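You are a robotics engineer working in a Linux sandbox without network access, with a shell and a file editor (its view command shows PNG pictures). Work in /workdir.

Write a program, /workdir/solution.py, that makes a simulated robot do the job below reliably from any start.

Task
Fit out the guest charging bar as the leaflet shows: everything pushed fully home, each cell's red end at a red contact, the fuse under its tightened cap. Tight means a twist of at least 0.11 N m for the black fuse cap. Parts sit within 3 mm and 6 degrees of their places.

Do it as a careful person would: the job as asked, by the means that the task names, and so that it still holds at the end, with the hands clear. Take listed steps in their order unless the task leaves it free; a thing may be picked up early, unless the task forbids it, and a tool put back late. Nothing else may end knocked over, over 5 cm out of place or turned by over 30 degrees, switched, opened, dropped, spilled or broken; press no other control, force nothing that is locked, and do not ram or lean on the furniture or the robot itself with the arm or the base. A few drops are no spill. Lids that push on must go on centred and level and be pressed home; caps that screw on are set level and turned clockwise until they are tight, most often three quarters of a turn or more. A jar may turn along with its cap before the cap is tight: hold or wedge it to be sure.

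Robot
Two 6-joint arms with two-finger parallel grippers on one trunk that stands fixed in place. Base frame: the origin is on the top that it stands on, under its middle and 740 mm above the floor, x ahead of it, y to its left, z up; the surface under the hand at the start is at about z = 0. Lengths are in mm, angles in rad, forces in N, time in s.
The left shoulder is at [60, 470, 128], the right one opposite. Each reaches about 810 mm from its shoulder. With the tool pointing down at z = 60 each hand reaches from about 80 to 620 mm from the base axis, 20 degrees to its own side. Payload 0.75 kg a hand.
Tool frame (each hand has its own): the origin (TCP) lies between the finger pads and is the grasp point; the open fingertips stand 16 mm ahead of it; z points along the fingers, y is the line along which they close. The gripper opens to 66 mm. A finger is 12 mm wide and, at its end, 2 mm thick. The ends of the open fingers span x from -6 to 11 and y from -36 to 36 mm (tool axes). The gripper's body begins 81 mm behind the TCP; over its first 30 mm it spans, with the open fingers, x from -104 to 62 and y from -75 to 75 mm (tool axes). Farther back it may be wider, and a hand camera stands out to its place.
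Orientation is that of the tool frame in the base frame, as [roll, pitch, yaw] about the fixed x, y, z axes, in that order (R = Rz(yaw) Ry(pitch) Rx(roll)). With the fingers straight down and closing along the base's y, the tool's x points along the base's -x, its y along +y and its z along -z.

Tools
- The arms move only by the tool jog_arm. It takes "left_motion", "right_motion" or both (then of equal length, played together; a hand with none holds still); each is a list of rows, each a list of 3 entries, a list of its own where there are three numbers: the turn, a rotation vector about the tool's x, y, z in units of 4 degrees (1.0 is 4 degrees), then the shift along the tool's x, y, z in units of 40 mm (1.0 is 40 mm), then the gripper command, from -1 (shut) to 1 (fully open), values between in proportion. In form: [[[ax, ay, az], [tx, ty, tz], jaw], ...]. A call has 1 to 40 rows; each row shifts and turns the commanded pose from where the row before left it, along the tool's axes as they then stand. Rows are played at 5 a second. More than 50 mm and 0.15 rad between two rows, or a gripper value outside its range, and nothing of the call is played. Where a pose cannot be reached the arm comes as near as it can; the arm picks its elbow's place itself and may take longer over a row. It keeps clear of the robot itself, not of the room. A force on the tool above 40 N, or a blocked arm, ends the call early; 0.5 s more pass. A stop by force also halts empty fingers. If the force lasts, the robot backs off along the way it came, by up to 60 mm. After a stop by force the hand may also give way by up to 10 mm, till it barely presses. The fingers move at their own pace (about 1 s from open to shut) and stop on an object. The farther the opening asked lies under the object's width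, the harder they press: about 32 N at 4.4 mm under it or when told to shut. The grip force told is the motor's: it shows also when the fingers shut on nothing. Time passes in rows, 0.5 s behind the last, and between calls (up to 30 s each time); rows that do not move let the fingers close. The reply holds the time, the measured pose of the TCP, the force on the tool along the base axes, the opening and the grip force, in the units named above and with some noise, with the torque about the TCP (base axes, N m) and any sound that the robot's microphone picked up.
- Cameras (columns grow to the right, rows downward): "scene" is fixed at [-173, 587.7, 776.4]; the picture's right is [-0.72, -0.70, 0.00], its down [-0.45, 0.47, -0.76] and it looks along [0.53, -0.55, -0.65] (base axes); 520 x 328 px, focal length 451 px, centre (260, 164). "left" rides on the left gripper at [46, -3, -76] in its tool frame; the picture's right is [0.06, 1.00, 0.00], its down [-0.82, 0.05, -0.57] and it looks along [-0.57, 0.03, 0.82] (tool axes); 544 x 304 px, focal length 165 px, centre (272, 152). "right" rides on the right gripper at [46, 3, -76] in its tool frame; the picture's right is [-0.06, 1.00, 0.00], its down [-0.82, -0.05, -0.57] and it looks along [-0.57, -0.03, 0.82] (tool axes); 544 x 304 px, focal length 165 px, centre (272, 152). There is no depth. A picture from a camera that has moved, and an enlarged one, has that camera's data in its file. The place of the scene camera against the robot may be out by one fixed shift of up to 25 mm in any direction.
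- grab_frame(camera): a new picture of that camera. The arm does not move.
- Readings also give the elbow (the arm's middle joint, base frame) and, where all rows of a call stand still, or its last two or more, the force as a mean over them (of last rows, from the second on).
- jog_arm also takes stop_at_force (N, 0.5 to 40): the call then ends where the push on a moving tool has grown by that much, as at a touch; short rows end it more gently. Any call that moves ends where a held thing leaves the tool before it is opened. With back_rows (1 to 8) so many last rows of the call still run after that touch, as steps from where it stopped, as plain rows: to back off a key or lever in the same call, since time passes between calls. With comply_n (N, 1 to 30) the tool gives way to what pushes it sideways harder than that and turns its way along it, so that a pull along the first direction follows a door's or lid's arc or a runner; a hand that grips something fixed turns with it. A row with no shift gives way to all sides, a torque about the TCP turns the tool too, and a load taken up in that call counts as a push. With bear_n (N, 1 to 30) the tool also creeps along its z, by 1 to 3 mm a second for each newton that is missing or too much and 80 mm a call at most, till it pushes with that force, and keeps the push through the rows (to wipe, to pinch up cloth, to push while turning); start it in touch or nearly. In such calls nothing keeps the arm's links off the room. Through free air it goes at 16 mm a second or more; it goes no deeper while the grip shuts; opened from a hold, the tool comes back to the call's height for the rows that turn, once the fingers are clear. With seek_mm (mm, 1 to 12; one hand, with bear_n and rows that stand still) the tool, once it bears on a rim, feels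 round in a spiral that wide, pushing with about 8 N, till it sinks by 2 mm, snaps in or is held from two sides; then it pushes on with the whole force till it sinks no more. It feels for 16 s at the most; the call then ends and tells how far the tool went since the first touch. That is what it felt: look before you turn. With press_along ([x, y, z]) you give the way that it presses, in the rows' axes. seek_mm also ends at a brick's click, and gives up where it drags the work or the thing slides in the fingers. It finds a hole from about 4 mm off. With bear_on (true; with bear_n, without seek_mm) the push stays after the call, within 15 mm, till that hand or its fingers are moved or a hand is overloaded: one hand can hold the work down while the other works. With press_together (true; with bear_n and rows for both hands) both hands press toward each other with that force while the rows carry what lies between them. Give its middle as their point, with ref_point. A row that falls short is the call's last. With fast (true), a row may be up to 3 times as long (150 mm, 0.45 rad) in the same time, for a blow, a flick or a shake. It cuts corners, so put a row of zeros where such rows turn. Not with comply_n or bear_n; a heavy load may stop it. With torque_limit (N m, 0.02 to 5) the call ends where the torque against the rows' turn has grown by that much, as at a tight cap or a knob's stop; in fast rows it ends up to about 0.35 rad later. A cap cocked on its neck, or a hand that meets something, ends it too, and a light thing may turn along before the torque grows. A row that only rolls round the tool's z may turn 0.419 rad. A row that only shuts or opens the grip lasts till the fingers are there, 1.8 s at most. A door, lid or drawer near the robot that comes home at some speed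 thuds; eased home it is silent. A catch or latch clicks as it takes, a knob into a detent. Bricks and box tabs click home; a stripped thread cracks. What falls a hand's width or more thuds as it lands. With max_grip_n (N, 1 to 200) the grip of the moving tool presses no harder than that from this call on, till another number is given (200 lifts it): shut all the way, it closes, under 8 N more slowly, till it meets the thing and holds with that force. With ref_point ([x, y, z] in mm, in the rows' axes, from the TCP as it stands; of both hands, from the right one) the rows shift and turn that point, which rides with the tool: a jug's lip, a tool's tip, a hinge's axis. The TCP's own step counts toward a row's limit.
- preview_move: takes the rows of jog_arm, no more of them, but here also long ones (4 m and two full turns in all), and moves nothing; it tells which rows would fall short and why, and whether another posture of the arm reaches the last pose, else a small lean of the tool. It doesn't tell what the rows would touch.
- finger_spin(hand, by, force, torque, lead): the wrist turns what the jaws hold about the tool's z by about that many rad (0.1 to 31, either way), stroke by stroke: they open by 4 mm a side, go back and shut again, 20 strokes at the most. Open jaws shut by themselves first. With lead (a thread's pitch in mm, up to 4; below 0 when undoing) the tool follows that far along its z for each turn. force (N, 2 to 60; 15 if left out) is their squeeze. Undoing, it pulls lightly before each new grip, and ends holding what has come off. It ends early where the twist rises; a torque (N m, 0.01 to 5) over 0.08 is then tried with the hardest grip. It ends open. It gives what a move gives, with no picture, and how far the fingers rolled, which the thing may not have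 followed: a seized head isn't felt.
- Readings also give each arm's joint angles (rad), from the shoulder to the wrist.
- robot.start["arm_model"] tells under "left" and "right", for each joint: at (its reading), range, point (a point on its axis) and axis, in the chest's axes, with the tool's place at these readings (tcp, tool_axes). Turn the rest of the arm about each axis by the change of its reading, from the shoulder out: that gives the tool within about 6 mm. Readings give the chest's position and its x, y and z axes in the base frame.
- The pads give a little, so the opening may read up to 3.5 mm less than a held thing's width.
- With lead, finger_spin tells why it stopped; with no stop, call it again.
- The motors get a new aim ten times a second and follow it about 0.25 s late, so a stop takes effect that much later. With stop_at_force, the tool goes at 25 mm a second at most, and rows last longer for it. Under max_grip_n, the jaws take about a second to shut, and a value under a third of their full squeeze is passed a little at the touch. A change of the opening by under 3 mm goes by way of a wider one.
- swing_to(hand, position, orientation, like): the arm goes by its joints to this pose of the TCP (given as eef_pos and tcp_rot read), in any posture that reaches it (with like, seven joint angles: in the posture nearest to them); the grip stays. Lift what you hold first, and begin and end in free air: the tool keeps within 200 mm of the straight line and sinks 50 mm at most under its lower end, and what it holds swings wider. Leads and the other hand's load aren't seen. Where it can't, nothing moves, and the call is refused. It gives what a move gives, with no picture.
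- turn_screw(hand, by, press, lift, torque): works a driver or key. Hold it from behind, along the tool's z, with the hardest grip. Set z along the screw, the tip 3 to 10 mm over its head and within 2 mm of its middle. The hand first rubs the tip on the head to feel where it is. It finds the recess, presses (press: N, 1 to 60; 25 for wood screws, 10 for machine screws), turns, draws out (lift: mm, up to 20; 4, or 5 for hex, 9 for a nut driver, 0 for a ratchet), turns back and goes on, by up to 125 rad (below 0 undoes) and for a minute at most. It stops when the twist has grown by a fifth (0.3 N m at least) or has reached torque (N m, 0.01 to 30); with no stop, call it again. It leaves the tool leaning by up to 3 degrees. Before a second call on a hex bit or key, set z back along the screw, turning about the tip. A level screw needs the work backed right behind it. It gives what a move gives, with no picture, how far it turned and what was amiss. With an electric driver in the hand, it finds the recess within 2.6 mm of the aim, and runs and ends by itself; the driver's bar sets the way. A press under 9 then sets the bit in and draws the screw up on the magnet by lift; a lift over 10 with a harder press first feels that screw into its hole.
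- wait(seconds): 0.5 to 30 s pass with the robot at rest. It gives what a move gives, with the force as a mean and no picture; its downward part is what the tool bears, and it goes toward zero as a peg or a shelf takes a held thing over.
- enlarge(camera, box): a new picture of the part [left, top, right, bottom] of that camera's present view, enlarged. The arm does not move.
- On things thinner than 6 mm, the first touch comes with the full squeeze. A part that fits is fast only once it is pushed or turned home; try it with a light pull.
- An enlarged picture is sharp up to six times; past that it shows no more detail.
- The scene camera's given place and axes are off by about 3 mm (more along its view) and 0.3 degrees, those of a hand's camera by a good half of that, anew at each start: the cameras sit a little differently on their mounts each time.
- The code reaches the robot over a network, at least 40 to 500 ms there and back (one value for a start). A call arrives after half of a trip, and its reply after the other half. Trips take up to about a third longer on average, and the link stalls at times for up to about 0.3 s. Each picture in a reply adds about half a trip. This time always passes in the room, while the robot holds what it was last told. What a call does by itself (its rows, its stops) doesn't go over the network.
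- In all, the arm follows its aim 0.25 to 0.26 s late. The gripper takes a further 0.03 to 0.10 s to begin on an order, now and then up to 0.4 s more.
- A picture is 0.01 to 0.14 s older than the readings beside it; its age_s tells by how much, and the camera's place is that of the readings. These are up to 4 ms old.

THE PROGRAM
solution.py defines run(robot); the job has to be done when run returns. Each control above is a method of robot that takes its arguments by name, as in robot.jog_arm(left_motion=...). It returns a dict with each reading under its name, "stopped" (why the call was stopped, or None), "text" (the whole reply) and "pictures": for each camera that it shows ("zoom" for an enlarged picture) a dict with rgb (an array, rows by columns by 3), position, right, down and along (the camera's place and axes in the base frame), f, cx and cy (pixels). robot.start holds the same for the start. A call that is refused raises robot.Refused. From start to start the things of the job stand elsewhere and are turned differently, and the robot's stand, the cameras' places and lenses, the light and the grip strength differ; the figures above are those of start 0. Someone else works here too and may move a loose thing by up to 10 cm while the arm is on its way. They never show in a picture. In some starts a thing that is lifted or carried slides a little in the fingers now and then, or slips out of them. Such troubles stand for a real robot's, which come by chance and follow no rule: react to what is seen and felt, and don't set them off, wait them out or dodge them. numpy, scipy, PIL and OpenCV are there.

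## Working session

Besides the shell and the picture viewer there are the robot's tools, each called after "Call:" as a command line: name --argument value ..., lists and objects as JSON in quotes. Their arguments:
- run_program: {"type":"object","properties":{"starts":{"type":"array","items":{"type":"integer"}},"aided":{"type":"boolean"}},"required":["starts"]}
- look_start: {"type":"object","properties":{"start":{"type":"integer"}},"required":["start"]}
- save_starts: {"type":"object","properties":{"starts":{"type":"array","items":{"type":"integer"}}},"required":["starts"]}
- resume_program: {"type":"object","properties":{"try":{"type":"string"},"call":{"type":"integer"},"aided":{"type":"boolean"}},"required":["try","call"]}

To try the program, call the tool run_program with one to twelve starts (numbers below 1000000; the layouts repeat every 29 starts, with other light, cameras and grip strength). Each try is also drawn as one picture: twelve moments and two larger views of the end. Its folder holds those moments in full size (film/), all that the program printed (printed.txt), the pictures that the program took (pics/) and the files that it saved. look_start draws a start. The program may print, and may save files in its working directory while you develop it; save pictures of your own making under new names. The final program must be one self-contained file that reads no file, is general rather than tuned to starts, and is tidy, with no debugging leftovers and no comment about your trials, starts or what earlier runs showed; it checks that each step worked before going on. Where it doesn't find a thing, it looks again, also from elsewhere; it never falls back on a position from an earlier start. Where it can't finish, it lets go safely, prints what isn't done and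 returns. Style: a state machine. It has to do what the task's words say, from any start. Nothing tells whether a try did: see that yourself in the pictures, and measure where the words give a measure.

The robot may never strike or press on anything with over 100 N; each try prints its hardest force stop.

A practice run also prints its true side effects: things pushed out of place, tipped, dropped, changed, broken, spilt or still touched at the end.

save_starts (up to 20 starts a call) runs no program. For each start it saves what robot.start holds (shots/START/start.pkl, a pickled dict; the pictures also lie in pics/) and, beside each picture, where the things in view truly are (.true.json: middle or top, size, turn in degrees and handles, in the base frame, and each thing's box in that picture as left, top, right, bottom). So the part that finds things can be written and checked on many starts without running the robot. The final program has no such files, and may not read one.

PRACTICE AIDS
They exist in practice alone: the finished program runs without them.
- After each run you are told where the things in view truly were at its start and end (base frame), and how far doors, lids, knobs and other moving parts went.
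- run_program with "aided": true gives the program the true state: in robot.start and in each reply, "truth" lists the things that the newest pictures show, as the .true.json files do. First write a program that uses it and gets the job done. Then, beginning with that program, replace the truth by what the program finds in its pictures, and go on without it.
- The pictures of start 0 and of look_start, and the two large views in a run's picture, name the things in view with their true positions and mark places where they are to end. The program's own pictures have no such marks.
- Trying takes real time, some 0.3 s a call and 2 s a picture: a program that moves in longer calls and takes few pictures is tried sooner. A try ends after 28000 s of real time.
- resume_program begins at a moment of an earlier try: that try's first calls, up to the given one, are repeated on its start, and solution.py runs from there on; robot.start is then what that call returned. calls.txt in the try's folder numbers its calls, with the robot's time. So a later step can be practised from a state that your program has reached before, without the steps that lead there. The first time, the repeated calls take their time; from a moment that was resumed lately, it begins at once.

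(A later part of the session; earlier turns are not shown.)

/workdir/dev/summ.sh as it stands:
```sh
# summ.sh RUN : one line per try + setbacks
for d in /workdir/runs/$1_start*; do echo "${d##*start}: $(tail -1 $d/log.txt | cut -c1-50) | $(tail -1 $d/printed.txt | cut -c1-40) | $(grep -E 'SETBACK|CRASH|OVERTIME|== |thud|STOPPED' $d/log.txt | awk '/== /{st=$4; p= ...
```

Call:
run_program --starts '[11,14,15,16,17,18,19,20,21,22,23,24]'

```text
start 11: the program ran to its end; ended at 827 s after 457 calls; force stops 0; side effects: none; picture: runs/021_start11/film.png
truly, at the start (base frame, mm): ceramic fuse middle [378.0, -195.0, 20.0], turned 90.0 degrees; white usb charger middle [389.0, 292.0, 13.0], turned -87.0 degrees; black usb charger middle [348.0, 125.0, 35.0], turned 90.0 degrees; red travel adaptor middle [348.0, 50.0, 29.0], turned 90.0 degrees; silver battery charger middle [348.0, -40.0, 34.0], turned 90.0 degrees; green blanking plug middle [383.0, -316.0, 19.0], turned -55.0 degrees; yellow night light middle [297.0, 228.0, 30.0], turned 128.0 degrees; teal mini fan middle [416.0, 85.0, 55.0], turned 90.0 degrees; blue flat-pin charger middle [416.0, 5.0, 31.0], turned 90.0 degrees; purple cell middle [390.0, -135.0, 35.0], turned -90.0 degrees; purple cell middle [428.0, -135.0, 35.0], turned 90.0 degrees; black fuse cap middle [395.0, -248.0, 13.0], turned -5.0 degrees; plug block middle [378.0, 10.0, 18.0], turned -90.0 degrees; charging bar leaflet middle [563.0, 30.0, 133.0], turned -90.0 degrees; thumb screw middle [312.0, 363.0, 19.0], turned 90.0 degrees; thumb screw middle [268.0, 363.0, 19.0], turned 90.0 degrees
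truly, at the end (base frame, mm): ceramic fuse middle [230.0, -222.0, 45.0], turned -104.0 degrees; white usb charger middle [230.0, 194.0, 51.0], turned 90.0 degrees; black usb charger middle [230.0, 106.0, 51.0], turned 90.0 degrees; red travel adaptor middle [230.0, 18.0, 45.0], turned 90.0 degrees; silver battery charger middle [230.0, -70.0, 50.0], turned 90.0 degrees; green blanking plug middle [230.0, -158.0, 40.0], turned -90.0 degrees; yellow night light middle [230.0, 194.0, 101.0], turned 90.0 degrees; teal mini fan middle [229.0, 107.0, 111.0], turned 89.0 degrees; blue flat-pin charger middle [230.0, 18.0, 75.0], turned 90.0 degrees; purple cell middle [217.0, -70.0, 73.0], turned 90.0 degrees; purple cell middle [242.0, -70.0, 73.0], turned 90.0 degrees; black fuse cap middle [230.0, -222.0, 53.0], turned 0.0 degrees; circuit board middle [266.0, 409.0, 24.0], turned -90.0 degrees; yellow fuse middle [316.0, 409.0, 23.0], turned -90.0 degrees; blue disc middle [240.0, -420.0, 16.0], turned -70.0 degrees; thumb screw middle [268.0, 363.0, 19.0], turned 90.0 degrees
The bar is fitted out.

start 14: the program ran to its end; ended at 1083 s after 467 calls; force stops 0; side effects: none; picture: runs/021_start14/film.png
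truly, at the start (base frame, mm): white usb charger middle [295.0, 40.0, 28.0], turned 90.0 degrees; black usb charger middle [299.0, 114.0, 34.0], turned 44.0 degrees; red travel adaptor middle [348.0, 0.0, 29.0], turned 90.0 degrees; silver battery charger middle [348.0, -90.0, 34.0], turned 90.0 degrees; green blanking plug middle [442.0, -330.0, 19.0], turned 26.0 degrees; yellow night light middle [430.0, 218.0, 11.0], turned 21.0 degrees; teal mini fan middle [416.0, 35.0, 55.0], turned 90.0 degrees; blue flat-pin charger middle [373.0, 255.0, 23.0], turned 106.0 degrees; purple cell middle [390.0, -185.0, 35.0], turned -90.0 degrees; purple cell middle [428.0, -185.0, 35.0], turned 90.0 degrees; black fuse cap middle [334.0, -314.0, 13.0], turned -34.0 degrees; plug block middle [378.0, -40.0, 18.0], turned -90.0 degrees; yellow disc middle [370.0, -470.0, 13.0], turned -70.0 degrees; thumb screw middle [268.0, 313.0, 19.0], turned 90.0 degrees; thumb screw middle [312.0, 313.0, 19.0], turned 90.0 degrees; blue disc middle [240.0, -470.0, 16.0], turned -70.0 degrees
truly, at the end (base frame, mm): white usb charger middle [230.0, 144.0, 51.0], turned -90.0 degrees; black usb charger middle [230.0, 57.0, 51.0], turned -90.0 degrees; red travel adaptor middle [230.0, -32.0, 45.0], turned -90.0 degrees; silver battery charger middle [230.0, -120.0, 50.0], turned 90.0 degrees; green blanking plug middle [230.0, -208.0, 41.0], turned 90.0 degrees; yellow night light middle [232.0, 144.0, 101.0], turned -90.0 degrees; teal mini fan middle [229.0, 59.0, 111.0], turned 89.0 degrees; blue flat-pin charger middle [230.0, -32.0, 75.0], turned 90.0 degrees; purple cell middle [243.0, -120.0, 73.0], turned 91.0 degrees; purple cell middle [218.0, -120.0, 73.0], turned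 90.0 degrees; black fuse cap middle [230.0, -272.0, 53.0], turned 37.0 degrees; blue disc middle [240.0, -470.0, 16.0], turned -70.0 degrees; circuit board middle [266.0, 359.0, 24.0], turned -90.0 degrees; battery case middle [245.0, 580.0, 11.0], turned -90.0 degrees; yellow fuse middle [316.0, 359.0, 23.0], turned -90.0 degrees; yellow disc middle [370.0, -470.0, 13.0], turned -70.0 degrees
silver battery charger, carry: it slipped out of the fingers
The bar is fitted out.

start 15: the program ran to its end; ended at 851 s after 488 calls; force stops 0; side effects: none; picture: runs/021_start15/film.png
truly, at the start (base frame, mm): white usb charger middle [347.0, 59.0, 32.0], turned -67.0 degrees; black usb charger middle [398.0, 125.0, 35.0], turned 90.0 degrees; red travel adaptor middle [480.0, 267.0, 24.0], turned -160.0 degrees; silver battery charger middle [398.0, -40.0, 34.0], turned 90.0 degrees; green blanking plug middle [345.0, -146.0, 21.0], turned -172.0 degrees; yellow night light middle [395.0, 271.0, 30.0], turned -105.0 degrees; teal mini fan middle [466.0, 85.0, 55.0], turned 90.0 degrees; blue flat-pin charger middle [466.0, 5.0, 31.0], turned 90.0 degrees; purple cell middle [440.0, -154.0, 35.0], turned 83.0 degrees; purple cell middle [477.0, -135.0, 35.0], turned 90.0 degrees; black fuse cap middle [353.0, -326.0, 13.0], turned 16.0 degrees; plug block middle [428.0, 10.0, 18.0], turned -90.0 degrees; thumb screw middle [318.0, 363.0, 19.0], turned 90.0 degrees; thumb screw middle [362.0, 363.0, 19.0], turned 90.0 degrees; charging bar leaflet middle [619.0, -77.0, 133.0], turned -88.0 degrees; small parts block middle [330.0, 395.0, 10.0], turned -90.0 degrees
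truly, at the end (base frame, mm): white usb charger middle [280.0, 194.0, 51.0], turned 90.0 degrees; black usb charger middle [280.0, 106.0, 51.0], turned -90.0 degrees; red travel adaptor middle [280.0, 18.0, 45.0], turned -90.0 degrees; silver battery charger middle [280.0, -70.0, 50.0], turned 90.0 degrees; green blanking plug middle [280.0, -158.0, 40.0], turned -90.0 degrees; yellow night light middle [280.0, 195.0, 101.0], turned 90.0 degrees; teal mini fan middle [280.0, 108.0, 111.0], turned 89.0 degrees; blue flat-pin charger middle [280.0, 19.0, 75.0], turned 90.0 degrees; purple cell middle [267.0, -70.0, 73.0], turned 90.0 degrees; purple cell middle [292.0, -70.0, 73.0], turned 90.0 degrees; black fuse cap middle [280.0, -222.0, 53.0], turned -8.0 degrees; circuit board middle [316.0, 409.0, 24.0], turned -90.0 degrees; blue disc middle [290.0, -420.0, 16.0], turned -70.0 degrees; thumb screw middle [318.0, 363.0, 19.0], turned 90.0 degrees; yellow fuse middle [366.0, 409.0, 23.0], turned -90.0 degrees; small parts block middle [330.0, 395.0, 10.0], turned -90.0 degrees
purple cell, grip: the fingers did not close on it as planned
The bar is fitted out.

start 16: the program ran to its end; ended at 963 s after 542 calls; force stops 0; side effects: none; picture: runs/021_start16/film.png
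truly, at the start (base frame, mm): white usb charger middle [398.0, 200.0, 35.0], turned 90.0 degrees; black usb charger middle [406.0, 296.0, 13.0], turned 156.0 degrees; red travel adaptor middle [398.0, 50.0, 29.0], turned 90.0 degrees; silver battery charger middle [398.0, -40.0, 34.0], turned 90.0 degrees; green blanking plug middle [500.0, -260.0, 19.0], turned -165.0 degrees; yellow night light middle [338.0, -62.0, 30.0], turned -169.0 degrees; teal mini fan middle [466.0, 85.0, 55.0], turned 90.0 degrees; blue flat-pin charger middle [518.0, 98.0, 21.0], turned -180.0 degrees; purple cell middle [440.0, -135.0, 35.0], turned -90.0 degrees; purple cell middle [478.0, -135.0, 35.0], turned 90.0 degrees; black fuse cap middle [287.0, -328.0, 13.0], turned 39.0 degrees; plug block middle [428.0, 10.0, 18.0], turned -90.0 degrees; yellow disc middle [420.0, -420.0, 13.0], turned -70.0 degrees; blue disc middle [290.0, -420.0, 16.0], turned -70.0 degrees; charging bar leaflet middle [629.0, -10.0, 133.0], turned -90.0 degrees; orange bearing ring middle [425.0, -515.0, 6.0], turned 90.0 degrees
truly, at the end (base frame, mm): white usb charger middle [280.0, 194.0, 51.0], turned 90.0 degrees; black usb charger middle [280.0, 106.0, 51.0], turned 90.0 degrees; red travel adaptor middle [280.0, 18.0, 45.0], turned 90.0 degrees; silver battery charger middle [280.0, -70.0, 50.0], turned 90.0 degrees; green blanking plug middle [280.0, -158.0, 41.0], turned -90.0 degrees; yellow night light middle [280.0, 194.0, 101.0], turned -90.0 degrees; teal mini fan middle [280.0, 108.0, 111.0], turned 91.0 degrees; blue flat-pin charger middle [280.0, 19.0, 75.0], turned 91.0 degrees; purple cell middle [293.0, -70.0, 73.0], turned 90.0 degrees; purple cell middle [268.0, -70.0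, 73.0], turned 90.0 degrees; black fuse cap middle [280.0, -222.0, 53.0], turned -33.0 degrees; circuit board middle [316.0, 409.0, 24.0], turned -90.0 degrees; blue disc middle [290.0, -420.0, 16.0], turned -70.0 degrees; thumb screw middle [318.0, 363.0, 19.0], turned 90.0 degrees; winder foot middle [300.0, -590.0, 58.0], turned -90.0 degrees; yellow fuse middle [366.0, 409.0, 23.0], turned -90.0 degrees
fuse cap, search: it was not where it had been
solution.py:1927: UserWarning: Gimbal lock detected. Setting third angle to zero since it is not possible to uniquely determine all angles.
  state = getattr(self, state.name.lower())()
blue flat-pin charger, set_down: there is no clear way
blue flat-pin charger, search: it was not where it had been
blue flat-pin charger, set_down: there is no clear way
blue flat-pin charger, search: it was not where it had been
The bar is fitted out.

start 17: the program ran to its end; ended at 1397 s after 670 calls; force stops 0; side effects: none; picture: runs/021_start17/film.png
truly, at the start (base frame, mm): ceramic fuse middle [428.0, -195.0, 20.0], turned 90.0 degrees; white usb charger middle [525.0, 231.0, 13.0], turned 16.0 degrees; black usb charger middle [347.0, 86.0, 34.0], turned 8.0 degrees; red travel adaptor middle [461.0, 278.0, 24.0], turned -11.0 degrees; silver battery charger middle [398.0, -40.0, 34.0], turned 90.0 degrees; green blanking plug middle [398.0, -130.0, 24.0], turned 90.0 degrees; yellow night light middle [522.0, 174.0, 24.0], turned 179.0 degrees; teal mini fan middle [466.0, 85.0, 55.0], turned 90.0 degrees; blue flat-pin charger middle [515.0, -43.0, 17.0], turned 90.0 degrees; purple cell middle [439.0, -135.0, 35.0], turned -90.0 degrees; purple cell middle [477.0, -135.0, 35.0],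 turned 90.0 degrees; black fuse cap middle [447.0, -273.0, 13.0], turned 39.0 degrees; plug block middle [428.0, 10.0, 18.0], turned -90.0 degrees; thumb screw middle [318.0, 363.0, 19.0], turned 90.0 degrees; thumb screw middle [362.0, 363.0, 19.0], turned 90.0 degrees; charging bar leaflet middle [629.0, -10.0, 133.0], turned -90.0 degrees
truly, at the end (base frame, mm): ceramic fuse middle [280.0, -221.0, 45.0], turned -135.0 degrees; white usb charger middle [280.0, 194.0, 51.0], turned -90.0 degrees; black usb charger middle [280.0, 106.0, 51.0], turned 90.0 degrees; red travel adaptor middle [280.0, 18.0, 45.0], turned 90.0 degrees; silver battery charger middle [280.0, -70.0, 50.0], turned 90.0 degrees; green blanking plug middle [280.0, -158.0, 40.0], turned 90.0 degrees; yellow night light middle [279.0, 195.0, 101.0], turned 89.0 degrees; teal mini fan middle [279.0, 107.0, 111.0], turned 90.0 degrees; blue flat-pin charger middle [280.0, 18.0, 75.0], turned 92.0 degrees; purple cell middle [292.0, -71.0, 74.0], turned 90.0 degrees; purple cell middle [267.0, -71.0, 74.0], turned 90.0 degrees; black fuse cap middle [280.0, -222.0, 53.0], turned -20.0 degrees; circuit board middle [316.0, 409.0, 24.0], turned -90.0 degrees; blue disc middle [290.0, -420.0, 16.0], turned -70.0 degrees; thumb screw middle [318.0, 363.0, 19.0], turned 90.0 degrees; winder foot middle [300.0, -590.0, 58.0], turned -90.0 degrees
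silver battery charger, carry: it slipped out of the fingers
silver battery charger, search: it was not where it had been
white USB charger, grip: the fingers met something
white USB charger, approach: it is no longer there
white USB charger, search: it was not where it had been
yellow night light, inspect: it is no longer home
The bar is fitted out.

start 18: the program ran to its end; ended at 1009 s after 484 calls; force stops 0; side effects: none; picture: runs/021_start18/film.png
truly, at the start (base frame, mm): ceramic fuse middle [428.0, -295.0, 20.0], turned 90.0 degrees; white usb charger middle [431.0, 214.0, 13.0], turned -156.0 degrees; black usb charger middle [344.0, 136.0, 25.0], turned -90.0 degrees; red travel adaptor middle [351.0, 32.0, 27.0], turned -109.0 degrees; silver battery charger middle [398.0, -140.0, 34.0], turned 90.0 degrees; green blanking plug middle [436.0, -420.0, 19.0], turned -161.0 degrees; yellow night light middle [499.0, 186.0, 11.0], turned -174.0 degrees; teal mini fan middle [466.0, -15.0, 55.0], turned 90.0 degrees; blue flat-pin charger middle [347.0, -295.0, 25.0], turned -90.0 degrees; purple cell middle [440.0, -235.0, 35.0], turned -90.0 degrees; purple cell middle [478.0, -235.0, 35.0], turned 90.0 degrees; black fuse cap middle [376.0, -415.0, 13.0], turned -11.0 degrees; plug block middle [428.0, -90.0, 18.0], turned -90.0 degrees; charging bar leaflet middle [610.0, -128.0, 133.0], turned -90.0 degrees; thumb screw middle [362.0, 263.0, 19.0], turned 90.0 degrees; thumb screw middle [318.0, 263.0, 19.0], turned 90.0 degrees
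truly, at the end (base frame, mm): ceramic fuse middle [281.0, -321.0, 45.0], turned -81.0 degrees; white usb charger middle [280.0, 94.0, 51.0], turned 90.0 degrees; black usb charger middle [280.0, 6.0, 51.0], turned 90.0 degrees; red travel adaptor middle [280.0, -82.0, 45.0], turned -90.0 degrees; silver battery charger middle [280.0, -170.0, 50.0], turned 90.0 degrees; green blanking plug middle [280.0, -258.0, 40.0], turned -90.0 degrees; yellow night light middle [280.0, 94.0, 101.0], turned 90.0 degrees; teal mini fan middle [280.0, 5.0, 111.0], turned 90.0 degrees; blue flat-pin charger middle [280.0, -82.0, 75.0], turned 90.0 degrees; purple cell middle [292.0, -170.0, 73.0], turned 90.0 degrees; purple cell middle [267.0, -170.0, 73.0], turned 90.0 degrees; black fuse cap middle [280.0, -322.0, 53.0], turned -18.0 degrees; battery case middle [295.0, 530.0, 11.0], turned -90.0 degrees; blue disc middle [290.0, -520.0, 16.0], turned -70.0 degrees; circuit board middle [316.0, 309.0, 24.0], turned -90.0 degrees; orange case lid middle [420.0, 530.0, 9.0], turned -90.0 degrees
The bar is fitted out.

start 19: the program ran to its end; ended at 1059 s after 530 calls; force stops 0; side effects: none; picture: runs/021_start19/film.png
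truly, at the start (base frame, mm): ceramic fuse middle [428.0, -245.0, 20.0], turned 90.0 degrees; white usb charger middle [432.0, 250.0, 13.0], turned -177.0 degrees; black usb charger middle [549.0, 205.0, 13.0], turned 58.0 degrees; red travel adaptor middle [398.0, 0.0, 29.0], turned 90.0 degrees; silver battery charger middle [398.0, -90.0, 34.0], turned 90.0 degrees; green blanking plug middle [398.0, -180.0, 24.0], turned 90.0 degrees; yellow night light middle [339.0, 35.0, 30.0], turned 132.0 degrees; teal mini fan middle [466.0, 35.0, 55.0], turned 90.0 degrees; blue flat-pin charger middle [497.0, -351.0, 23.0], turned 100.0 degrees; purple cell middle [440.0, -185.0, 35.0], turned -90.0 degrees; purple cell middle [478.0, -185.0, 35.0], turned 90.0 degrees; black fuse cap middle [410.0, -375.0, 13.0], turned -75.0 degrees; plug block middle [428.0, -40.0, 18.0], turned -90.0 degrees; charging bar leaflet middle [623.0, -66.0, 133.0], turned -88.0 degrees; thumb screw middle [362.0, 313.0, 19.0], turned 90.0 degrees; thumb screw middle [318.0, 313.0, 19.0], turned 90.0 degrees
truly, at the end (base frame, mm): ceramic fuse middle [280.0, -271.0, 45.0], turned -59.0 degrees; white usb charger middle [280.0, 144.0, 51.0], turned 90.0 degrees; black usb charger middle [280.0, 56.0, 51.0], turned 90.0 degrees; red travel adaptor middle [280.0, -32.0, 45.0], turned 90.0 degrees; silver battery charger middle [280.0, -120.0, 50.0], turned 90.0 degrees; green blanking plug middle [280.0, -208.0, 40.0], turned -90.0 degrees; yellow night light middle [281.0, 144.0, 101.0], turned -90.0 degrees; teal mini fan middle [280.0, 57.0, 111.0], turned 88.0 degrees; blue flat-pin charger middle [280.0, -32.0, 75.0], turned 89.0 degrees; purple cell middle [267.0, -120.0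, 73.0], turned 90.0 degrees; purple cell middle [292.0, -120.0, 73.0], turned 90.0 degrees; black fuse cap middle [280.0, -272.0, 53.0], turned -53.0 degrees; blue disc middle [290.0, -470.0, 16.0], turned -70.0 degrees; battery case middle [295.0, 580.0, 11.0], turned -90.0 degrees; circuit board middle [316.0, 359.0, 24.0], turned -90.0 degrees; yellow fuse middle [366.0, 359.0, 23.0], turned -90.0 degrees
fuse, check: it is not home
The bar is fitted out.

start 20: the program ran to its end; ended at 874 s after 484 calls; force stops 0; side effects: none; picture: runs/021_start20/film.png
truly, at the start (base frame, mm): ceramic fuse middle [428.0, -95.0, 20.0], turned 90.0 degrees; white usb charger middle [456.0, 380.0, 13.0], turned 131.0 degrees; black usb charger middle [348.0, 289.0, 29.0], turned 90.0 degrees; red travel adaptor middle [398.0, 150.0, 29.0], turned 90.0 degrees; silver battery charger middle [398.0, 60.0, 34.0], turned 90.0 degrees; green blanking plug middle [353.0, -209.0, 19.0], turned 168.0 degrees; yellow night light middle [466.0, 265.0, 45.0], turned 90.0 degrees; teal mini fan middle [466.0, 185.0, 55.0], turned 90.0 degrees; blue flat-pin charger middle [466.0, 105.0, 31.0], turned 90.0 degrees; purple cell middle [439.0, -35.0, 35.0], turned -90.0 degrees; purple cell middle [477.0, -35.0, 35.0], turned 90.0 degrees; black fuse cap middle [443.0, -181.0, 13.0], turned 74.0 degrees; plug block middle [428.0, 110.0, 18.0], turned -90.0 degrees; thumb screw middle [362.0, 463.0, 19.0], turned 90.0 degrees; thumb screw middle [318.0, 463.0, 19.0], turned 90.0 degrees; charging bar leaflet middle [616.0, 90.0, 133.0], turned -91.0 degrees
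truly, at the end (base frame, mm): ceramic fuse middle [280.0, -121.0, 45.0], turned -39.0 degrees; white usb charger middle [280.0, 294.0, 51.0], turned -90.0 degrees; black usb charger middle [280.0, 206.0, 51.0], turned 90.0 degrees; red travel adaptor middle [280.0, 118.0, 45.0], turned -90.0 degrees; silver battery charger middle [280.0, 30.0, 50.0], turned 90.0 degrees; green blanking plug middle [280.0, -58.0, 40.0], turned 90.0 degrees; yellow night light middle [280.0, 294.0, 101.0], turned 91.0 degrees; teal mini fan middle [280.0, 206.0, 111.0], turned 90.0 degrees; blue flat-pin charger middle [280.0, 118.0, 75.0], turned 91.0 degrees; purple cell middle [267.0, 29.0, 75.0], turned 90.0 degrees; purple cell middle [292.0, 29.0, 74.0], turned 91.0 degrees; black fuse cap middle [280.0, -122.0, 53.0], turned -50.0 degrees; thumb screw middle [318.0, 463.0, 19.0], turned 90.0 degrees; circuit board middle [316.0, 509.0, 24.0], turned -90.0 degrees; winder foot middle [300.0, -490.0, 58.0], turned -90.0 degrees; small parts block middle [330.0, 495.0, 10.0], turned -90.0 degrees
The bar is fitted out.

start 21: the program ran to its end; ended at 1034 s after 480 calls; force stops 0; side effects: none; picture: runs/021_start21/film.png
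truly, at the start (base frame, mm): ceramic fuse middle [428.0, -195.0, 20.0], turned 90.0 degrees; white usb charger middle [345.0, 164.0, 28.0], turned -90.0 degrees; black usb charger middle [548.0, 247.0, 13.0], turned -89.0 degrees; red travel adaptor middle [428.0, 314.0, 24.0], turned 171.0 degrees; silver battery charger middle [398.0, -40.0, 34.0], turned 90.0 degrees; green blanking plug middle [391.0, -310.0, 19.0], turned 71.0 degrees; yellow night light middle [347.0, 286.0, 30.0], turned 144.0 degrees; teal mini fan middle [466.0, 85.0, 55.0], turned 90.0 degrees; blue flat-pin charger middle [546.0, -290.0, 23.0], turned -101.0 degrees; purple cell middle [439.0, -135.0, 35.0], turned -90.0 degrees; purple cell middle [477.0, -135.0, 35.0], turned 90.0 degrees; black fuse cap middle [331.0, -319.0, 13.0], turned -65.0 degrees; plug block middle [428.0, 10.0, 18.0], turned -90.0 degrees; thumb screw middle [318.0, 363.0, 19.0], turned 90.0 degrees; thumb screw middle [362.0, 363.0, 19.0], turned 90.0 degrees; charging bar leaflet middle [629.0, -10.0, 133.0], turned -90.0 degrees
truly, at the end (base frame, mm): ceramic fuse middle [280.0, -223.0, 45.0], turned -114.0 degrees; white usb charger middle [280.0, 194.0, 51.0], turned 90.0 degrees; black usb charger middle [280.0, 106.0, 51.0], turned 90.0 degrees; red travel adaptor middle [280.0, 18.0, 45.0], turned -90.0 degrees; silver battery charger middle [280.0, -70.0, 50.0], turned 90.0 degrees; green blanking plug middle [280.0, -158.0, 40.0], turned 90.0 degrees; yellow night light middle [281.0, 194.0, 101.0], turned 89.0 degrees; teal mini fan middle [280.0, 106.0, 111.0], turned 89.0 degrees; blue flat-pin charger middle [280.0, 18.0, 75.0], turned -89.0 degrees; purple cell middle [292.0, -70.0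, 73.0], turned 91.0 degrees; purple cell middle [267.0, -70.0, 73.0], turned 90.0 degrees; black fuse cap middle [280.0, -222.0, 53.0], turned 97.0 degrees; circuit board middle [316.0, 409.0, 24.0], turned -90.0 degrees; blue disc middle [290.0, -420.0, 16.0], turned -70.0 degrees; thumb screw middle [318.0, 363.0, 19.0], turned 90.0 degrees; yellow fuse middle [366.0, 409.0, 23.0], turned -90.0 degrees
The bar is fitted out.

start 22: the program ran to its end; ended at 1129 s after 543 calls; force stops 1, the hardest at 40 N; side effects: none; picture: runs/021_start22/film.png
truly, at the start (base frame, mm): white usb charger middle [345.0, 225.0, 28.0], turned 90.0 degrees; black usb charger middle [518.0, 145.0, 21.0], turned -90.0 degrees; red travel adaptor middle [398.0, 100.0, 29.0], turned 90.0 degrees; silver battery charger middle [464.0, 337.0, 29.0], turned 117.0 degrees; green blanking plug middle [342.0, -58.0, 14.0], turned -90.0 degrees; yellow night light middle [376.0, 335.0, 30.0], turned -129.0 degrees; teal mini fan middle [466.0, 135.0, 55.0], turned 90.0 degrees; blue flat-pin charger middle [348.0, -164.0, 28.0], turned 31.0 degrees; purple cell middle [440.0, -85.0, 35.0], turned -90.0 degrees; purple cell middle [478.0, -85.0, 35.0], turned 90.0 degrees; black fuse cap middle [462.0, -223.0, 13.0], turned 142.0 degrees; plug block middle [428.0, 60.0, 18.0], turned -90.0 degrees; charging bar leaflet middle [629.0, 40.0, 133.0], turned -90.0 degrees; thumb screw middle [318.0, 413.0, 19.0], turned 90.0 degrees; blue disc middle [290.0, -370.0, 16.0], turned -70.0 degrees; thumb screw middle [362.0, 413.0, 19.0], turned 90.0 degrees
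truly, at the end (base frame, mm): white usb charger middle [280.0, 244.0, 51.0], turned -90.0 degrees; black usb charger middle [280.0, 156.0, 51.0], turned -90.0 degrees; red travel adaptor middle [280.0, 68.0, 45.0], turned 90.0 degrees; silver battery charger middle [280.0, -20.0, 50.0], turned 90.0 degrees; green blanking plug middle [280.0, -108.0, 40.0], turned 90.0 degrees; yellow night light middle [281.0, 244.0, 101.0], turned 90.0 degrees; teal mini fan middle [280.0, 156.0, 111.0], turned -90.0 degrees; blue flat-pin charger middle [280.0, 67.0, 75.0], turned 90.0 degrees; purple cell middle [293.0, -20.0, 73.0], turned 90.0 degrees; purple cell middle [268.0, -20.0, 73.0], turned 90.0 degrees; black fuse cap middle [280.0, -172.0, 53.0], turned 58.0 degrees; circuit board middle [316.0, 459.0, 24.0], turned -90.0 degrees; thumb screw middle [318.0, 413.0, 19.0], turned 90.0 degrees; winder foot middle [300.0, -540.0, 58.0], turned -90.0 degrees; yellow fuse middle [366.0, 459.0, 23.0], turned -90.0 degrees; small parts block middle [330.0, 445.0, 10.0], turned -90.0 degrees
green blanking plug, grip: the fingers met something
purple cell, grip: the fingers met something
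purple cell, grip: the fingers met something
black USB charger, carry: there is no clear way
black USB charger, search: it was not where it had been
The bar is fitted out.

start 23: the program ran to its end; ended at 1212 s after 532 calls; force stops 1, the hardest at 50 N; side effects: none; picture: runs/021_start23/film.png
truly, at the start (base frame, mm): ceramic fuse middle [378.0, -245.0, 20.0], turned 90.0 degrees; white usb charger middle [272.0, 226.0, 13.0], turned 69.0 degrees; black usb charger middle [433.0, 253.0, 13.0], turned -77.0 degrees; red travel adaptor middle [348.0, 0.0, 29.0], turned 90.0 degrees; silver battery charger middle [348.0, -90.0, 34.0], turned 90.0 degrees; green blanking plug middle [294.0, -185.0, 14.0], turned 93.0 degrees; yellow night light middle [292.0, -122.0, 11.0], turned -167.0 degrees; teal mini fan middle [416.0, 35.0, 55.0], turned 90.0 degrees; blue flat-pin charger middle [465.0, 90.0, 17.0], turned 90.0 degrees; purple cell middle [389.0, -185.0, 35.0], turned -90.0 degrees; purple cell middle [427.0, -185.0, 35.0], turned 90.0 degrees; black fuse cap middle [162.0, -311.0, 13.0], turned 35.0 degrees; plug block middle [378.0, -40.0, 18.0], turned -90.0 degrees; charging bar leaflet middle [579.0, -60.0, 133.0], turned -90.0 degrees; thumb screw middle [312.0, 313.0, 19.0], turned 90.0 degrees; thumb screw middle [268.0, 313.0, 19.0], turned 90.0 degrees
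truly, at the end (base frame, mm): ceramic fuse middle [230.0, -272.0, 45.0], turned -172.0 degrees; white usb charger middle [230.0, 144.0, 51.0], turned -90.0 degrees; black usb charger middle [230.0, 56.0, 51.0], turned 90.0 degrees; red travel adaptor middle [230.0, -32.0, 45.0], turned -90.0 degrees; silver battery charger middle [230.0, -120.0, 50.0], turned 90.0 degrees; green blanking plug middle [230.0, -208.0, 40.0], turned -90.0 degrees; yellow night light middle [231.0, 143.0, 101.0], turned -91.0 degrees; teal mini fan middle [230.0, 55.0, 111.0], turned 90.0 degrees; blue flat-pin charger middle [230.0, -32.0, 75.0], turned 89.0 degrees; purple cell middle [243.0, -120.0, 73.0], turned 90.0 degrees; purple cell middle [217.0, -120.0, 73.0], turned 90.0 degrees; black fuse cap middle [230.0, -272.0, 53.0], turned -105.0 degrees; blue disc middle [240.0, -470.0, 16.0], turned -70.0 degrees; circuit board middle [266.0, 359.0, 24.0], turned -90.0 degrees; yellow fuse middle [316.0, 359.0, 23.0], turned -90.0 degrees; small parts block middle [280.0, 345.0, 10.0], turned -90.0 degrees
green blanking plug, grip: the fingers met something
The bar is fitted out.

start 24: the program ran to its end; ended at 1153 s after 611 calls; force stops 4, the hardest at 43 N; side effects: none; picture: runs/021_start24/film.png
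truly, at the start (base frame, mm): ceramic fuse middle [378.0, -245.0, 20.0], turned 90.0 degrees; white usb charger middle [496.0, 236.0, 13.0], turned -168.0 degrees; black usb charger middle [298.0, 95.0, 32.0], turned 120.0 degrees; red travel adaptor middle [348.0, 0.0, 29.0], turned 90.0 degrees; silver battery charger middle [348.0, -90.0, 34.0], turned 90.0 degrees; green blanking plug middle [457.0, -353.0, 19.0], turned 130.0 degrees; yellow night light middle [468.0, 19.0, 12.0], turned 25.0 degrees; teal mini fan middle [416.0, 35.0, 55.0], turned 90.0 degrees; blue flat-pin charger middle [416.0, -45.0, 31.0], turned 90.0 degrees; purple cell middle [389.0, -185.0, 35.0], turned -90.0 degrees; purple cell middle [427.0, -185.0, 35.0], turned 90.0 degrees; black fuse cap middle [266.0, -361.0, 13.0], turned 144.0 degrees; plug block middle [378.0, -40.0, 18.0], turned -90.0 degrees; charging bar leaflet middle [579.0, -60.0, 133.0], turned -90.0 degrees; yellow disc middle [370.0, -470.0, 13.0], turned -70.0 degrees; blue disc middle [240.0, -470.0, 16.0], turned -70.0 degrees
truly, at the end (base frame, mm): ceramic fuse middle [229.0, -272.0, 45.0], turned 91.0 degrees; white usb charger middle [230.0, 144.0, 51.0], turned 90.0 degrees; black usb charger middle [230.0, 55.0, 51.0], turned -90.0 degrees; red travel adaptor middle [230.0, -32.0, 45.0], turned -90.0 degrees; silver battery charger middle [230.0, -120.0, 50.0], turned 90.0 degrees; green blanking plug middle [230.0, -208.0, 40.0], turned 90.0 degrees; yellow night light middle [124.0, 67.0, 12.0], turned -79.0 degrees; teal mini fan middle [229.0, 53.0, 111.0], turned 91.0 degrees; blue flat-pin charger middle [230.0, -32.0, 75.0], turned 91.0 degrees; purple cell middle [242.0, -120.0, 73.0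], turned 90.0 degrees; purple cell middle [218.0, -120.0, 73.0], turned 90.0 degrees; black fuse cap middle [230.0, -272.0, 53.0], turned 22.0 degrees; blue disc middle [240.0, -470.0, 16.0], turned -70.0 degrees; circuit board middle [266.0, 359.0, 24.0], turned -90.0 degrees; battery case middle [245.0, 580.0, 11.0], turned -90.0 degrees; yellow fuse middle [316.0, 359.0, 23.0], turned -90.0 degrees
red travel adaptor, grip: the fingers met something
yellow night light, plan: no grip reaches it
yellow night light, grip: the fingers met something
yellow night light, grip: the fingers met something
yellow night light, grip: the fingers met something
yellow night light, grip: the fingers met something
yellow night light, grip: the fingers met something
yellow night light, grip: the fingers met something
yellow night light, grip: the fingers met something
yellow night light, grip: the fingers met something
yellow night light, grip: the fingers met something
Not done: yellow night light
```

```bash
cd /workdir; ls; ls runs | tail -3; cd dev; ls; ls src; wc -l src/*; bash summ.sh 021 200
```

```text
dev
mont.py
pics
runs
shots
solution.py
start0
tab.py
tab.txt
021_start22
021_start23
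021_start24
__pycache__
build.py
cal.pkl
cal2.pkl
dv.py
ed.py
ex.py
lay.py
models.py
parts.pkl
rb0.py
rec.py
rect.py
resume.txt
show.py
sol.py
src
src_bak1
st_ins.py
summ.sh
t_bar.py
t_cal.py
t_cell.py
t_d2.py
t_d3.py
t_dims.py
t_f2.py
t_find.py
t_fr2.py
t_fr3.py
t_fr4.py
t_fric.py
t_kin.py
t_lead.py
t_lead2.py
t_leaf.py
t_parts.py
t_plan.py
t_tmp.py
why.py
10_geom.py
12_dev.py
20_shape.py
25_things.py
30_vision.py
32_search.py
40_arm.py
50_calib.py
60_scene.py
65_find.py
70_plan.py
75_rig.py
80_job.py
   106 src/10_geom.py
    55 src/12_dev.py
   138 src/20_shape.py
   121 src/25_things.py
   236 src/30_vision.py
    81 src/32_search.py
   200 src/40_arm.py
    77 src/50_calib.py
   244 src/60_scene.py
   198 src/65_find.py
   228 src/70_plan.py
   194 src/75_rig.py
   422 src/80_job.py
  2300 total
11: [456 823s] == FINISH yellow night light cpu 93 | The bar is fitted out. | 
14: [466 1078s] == FINISH yellow night light cpu 99 | The bar is fitted out. | 192 silve/CARRY:STOPPED stopped in row 8 (right hand):; 192 silve/CARRY:it slipped out of the fingers; 
15: [487 847s] == FINISH yellow night light cpu 98 | The bar is fitted out. | 251 purpl/GRIP:the fingers did not close on i; 
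16: [541 959s] == FINISH yellow night light cpu 118 | The bar is fitted out. | 82 fuse/SEARCH:it was not where it had been; 385 blue/SET_DOWN:there is no clear way; 396 blue/SEARCH:it was not where it had been; 411 blue/SET_DOWN:there is no clear way; 422 blue/SEARCH:it was not 
17: [669 1393s] == FINISH yellow night light cpu 143 | The bar is fitted out. | 194 silve/CARRY:STOPPED stopped in row 9 (right hand):; 194 silve/CARRY:it slipped out of the fingers; 204 silve/SEARCH:it was not where it had been; 382 white/GRIP:the fingers met something; 412 whit
18: [483 1005s] == FINISH yellow night light cpu 104 | The bar is fitted out. | 
19: [529 1055s] == FINISH yellow night light cpu 104 | The bar is fitted out. | 88 fuse/CHECK:it is not home; 
20: [483 868s] == FINISH yellow night light cpu 95 | The bar is fitted out. | 
21: [479 1029s] == FINISH yellow night light cpu 96 | The bar is fitted out. | 
22: [542 1124s] == FINISH yellow night light cpu 128 | The bar is fitted out. | 147 green/GRIP:the fingers met something; 231 purpl/GRIP:the fingers met something; 279 purpl/GRIP:the fingers met something; 359 black/CARRY:there is no clear way; 370 black/SEARCH:it was not where i
23: [531 1208s] == FINISH yellow night light cpu 120 | The bar is fitted out. | 175 green/GRIP:the fingers met something; 204 green/PRESS:STOPPED stopped in row 4 (right hand):; 
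24: [610 1146s] == FINISH yellow night light cpu 134 | Not done: yellow night light | 292 red/GRIP:the fingers met something; 446 teal/PRESS:STOPPED stopped in row 4 (right hand):; 479 yello/PLAN:no grip reaches it; 493 yello/GRIP:STOPPED stopped in row 2 (left hand): ; 493 yello/GRIP:
```

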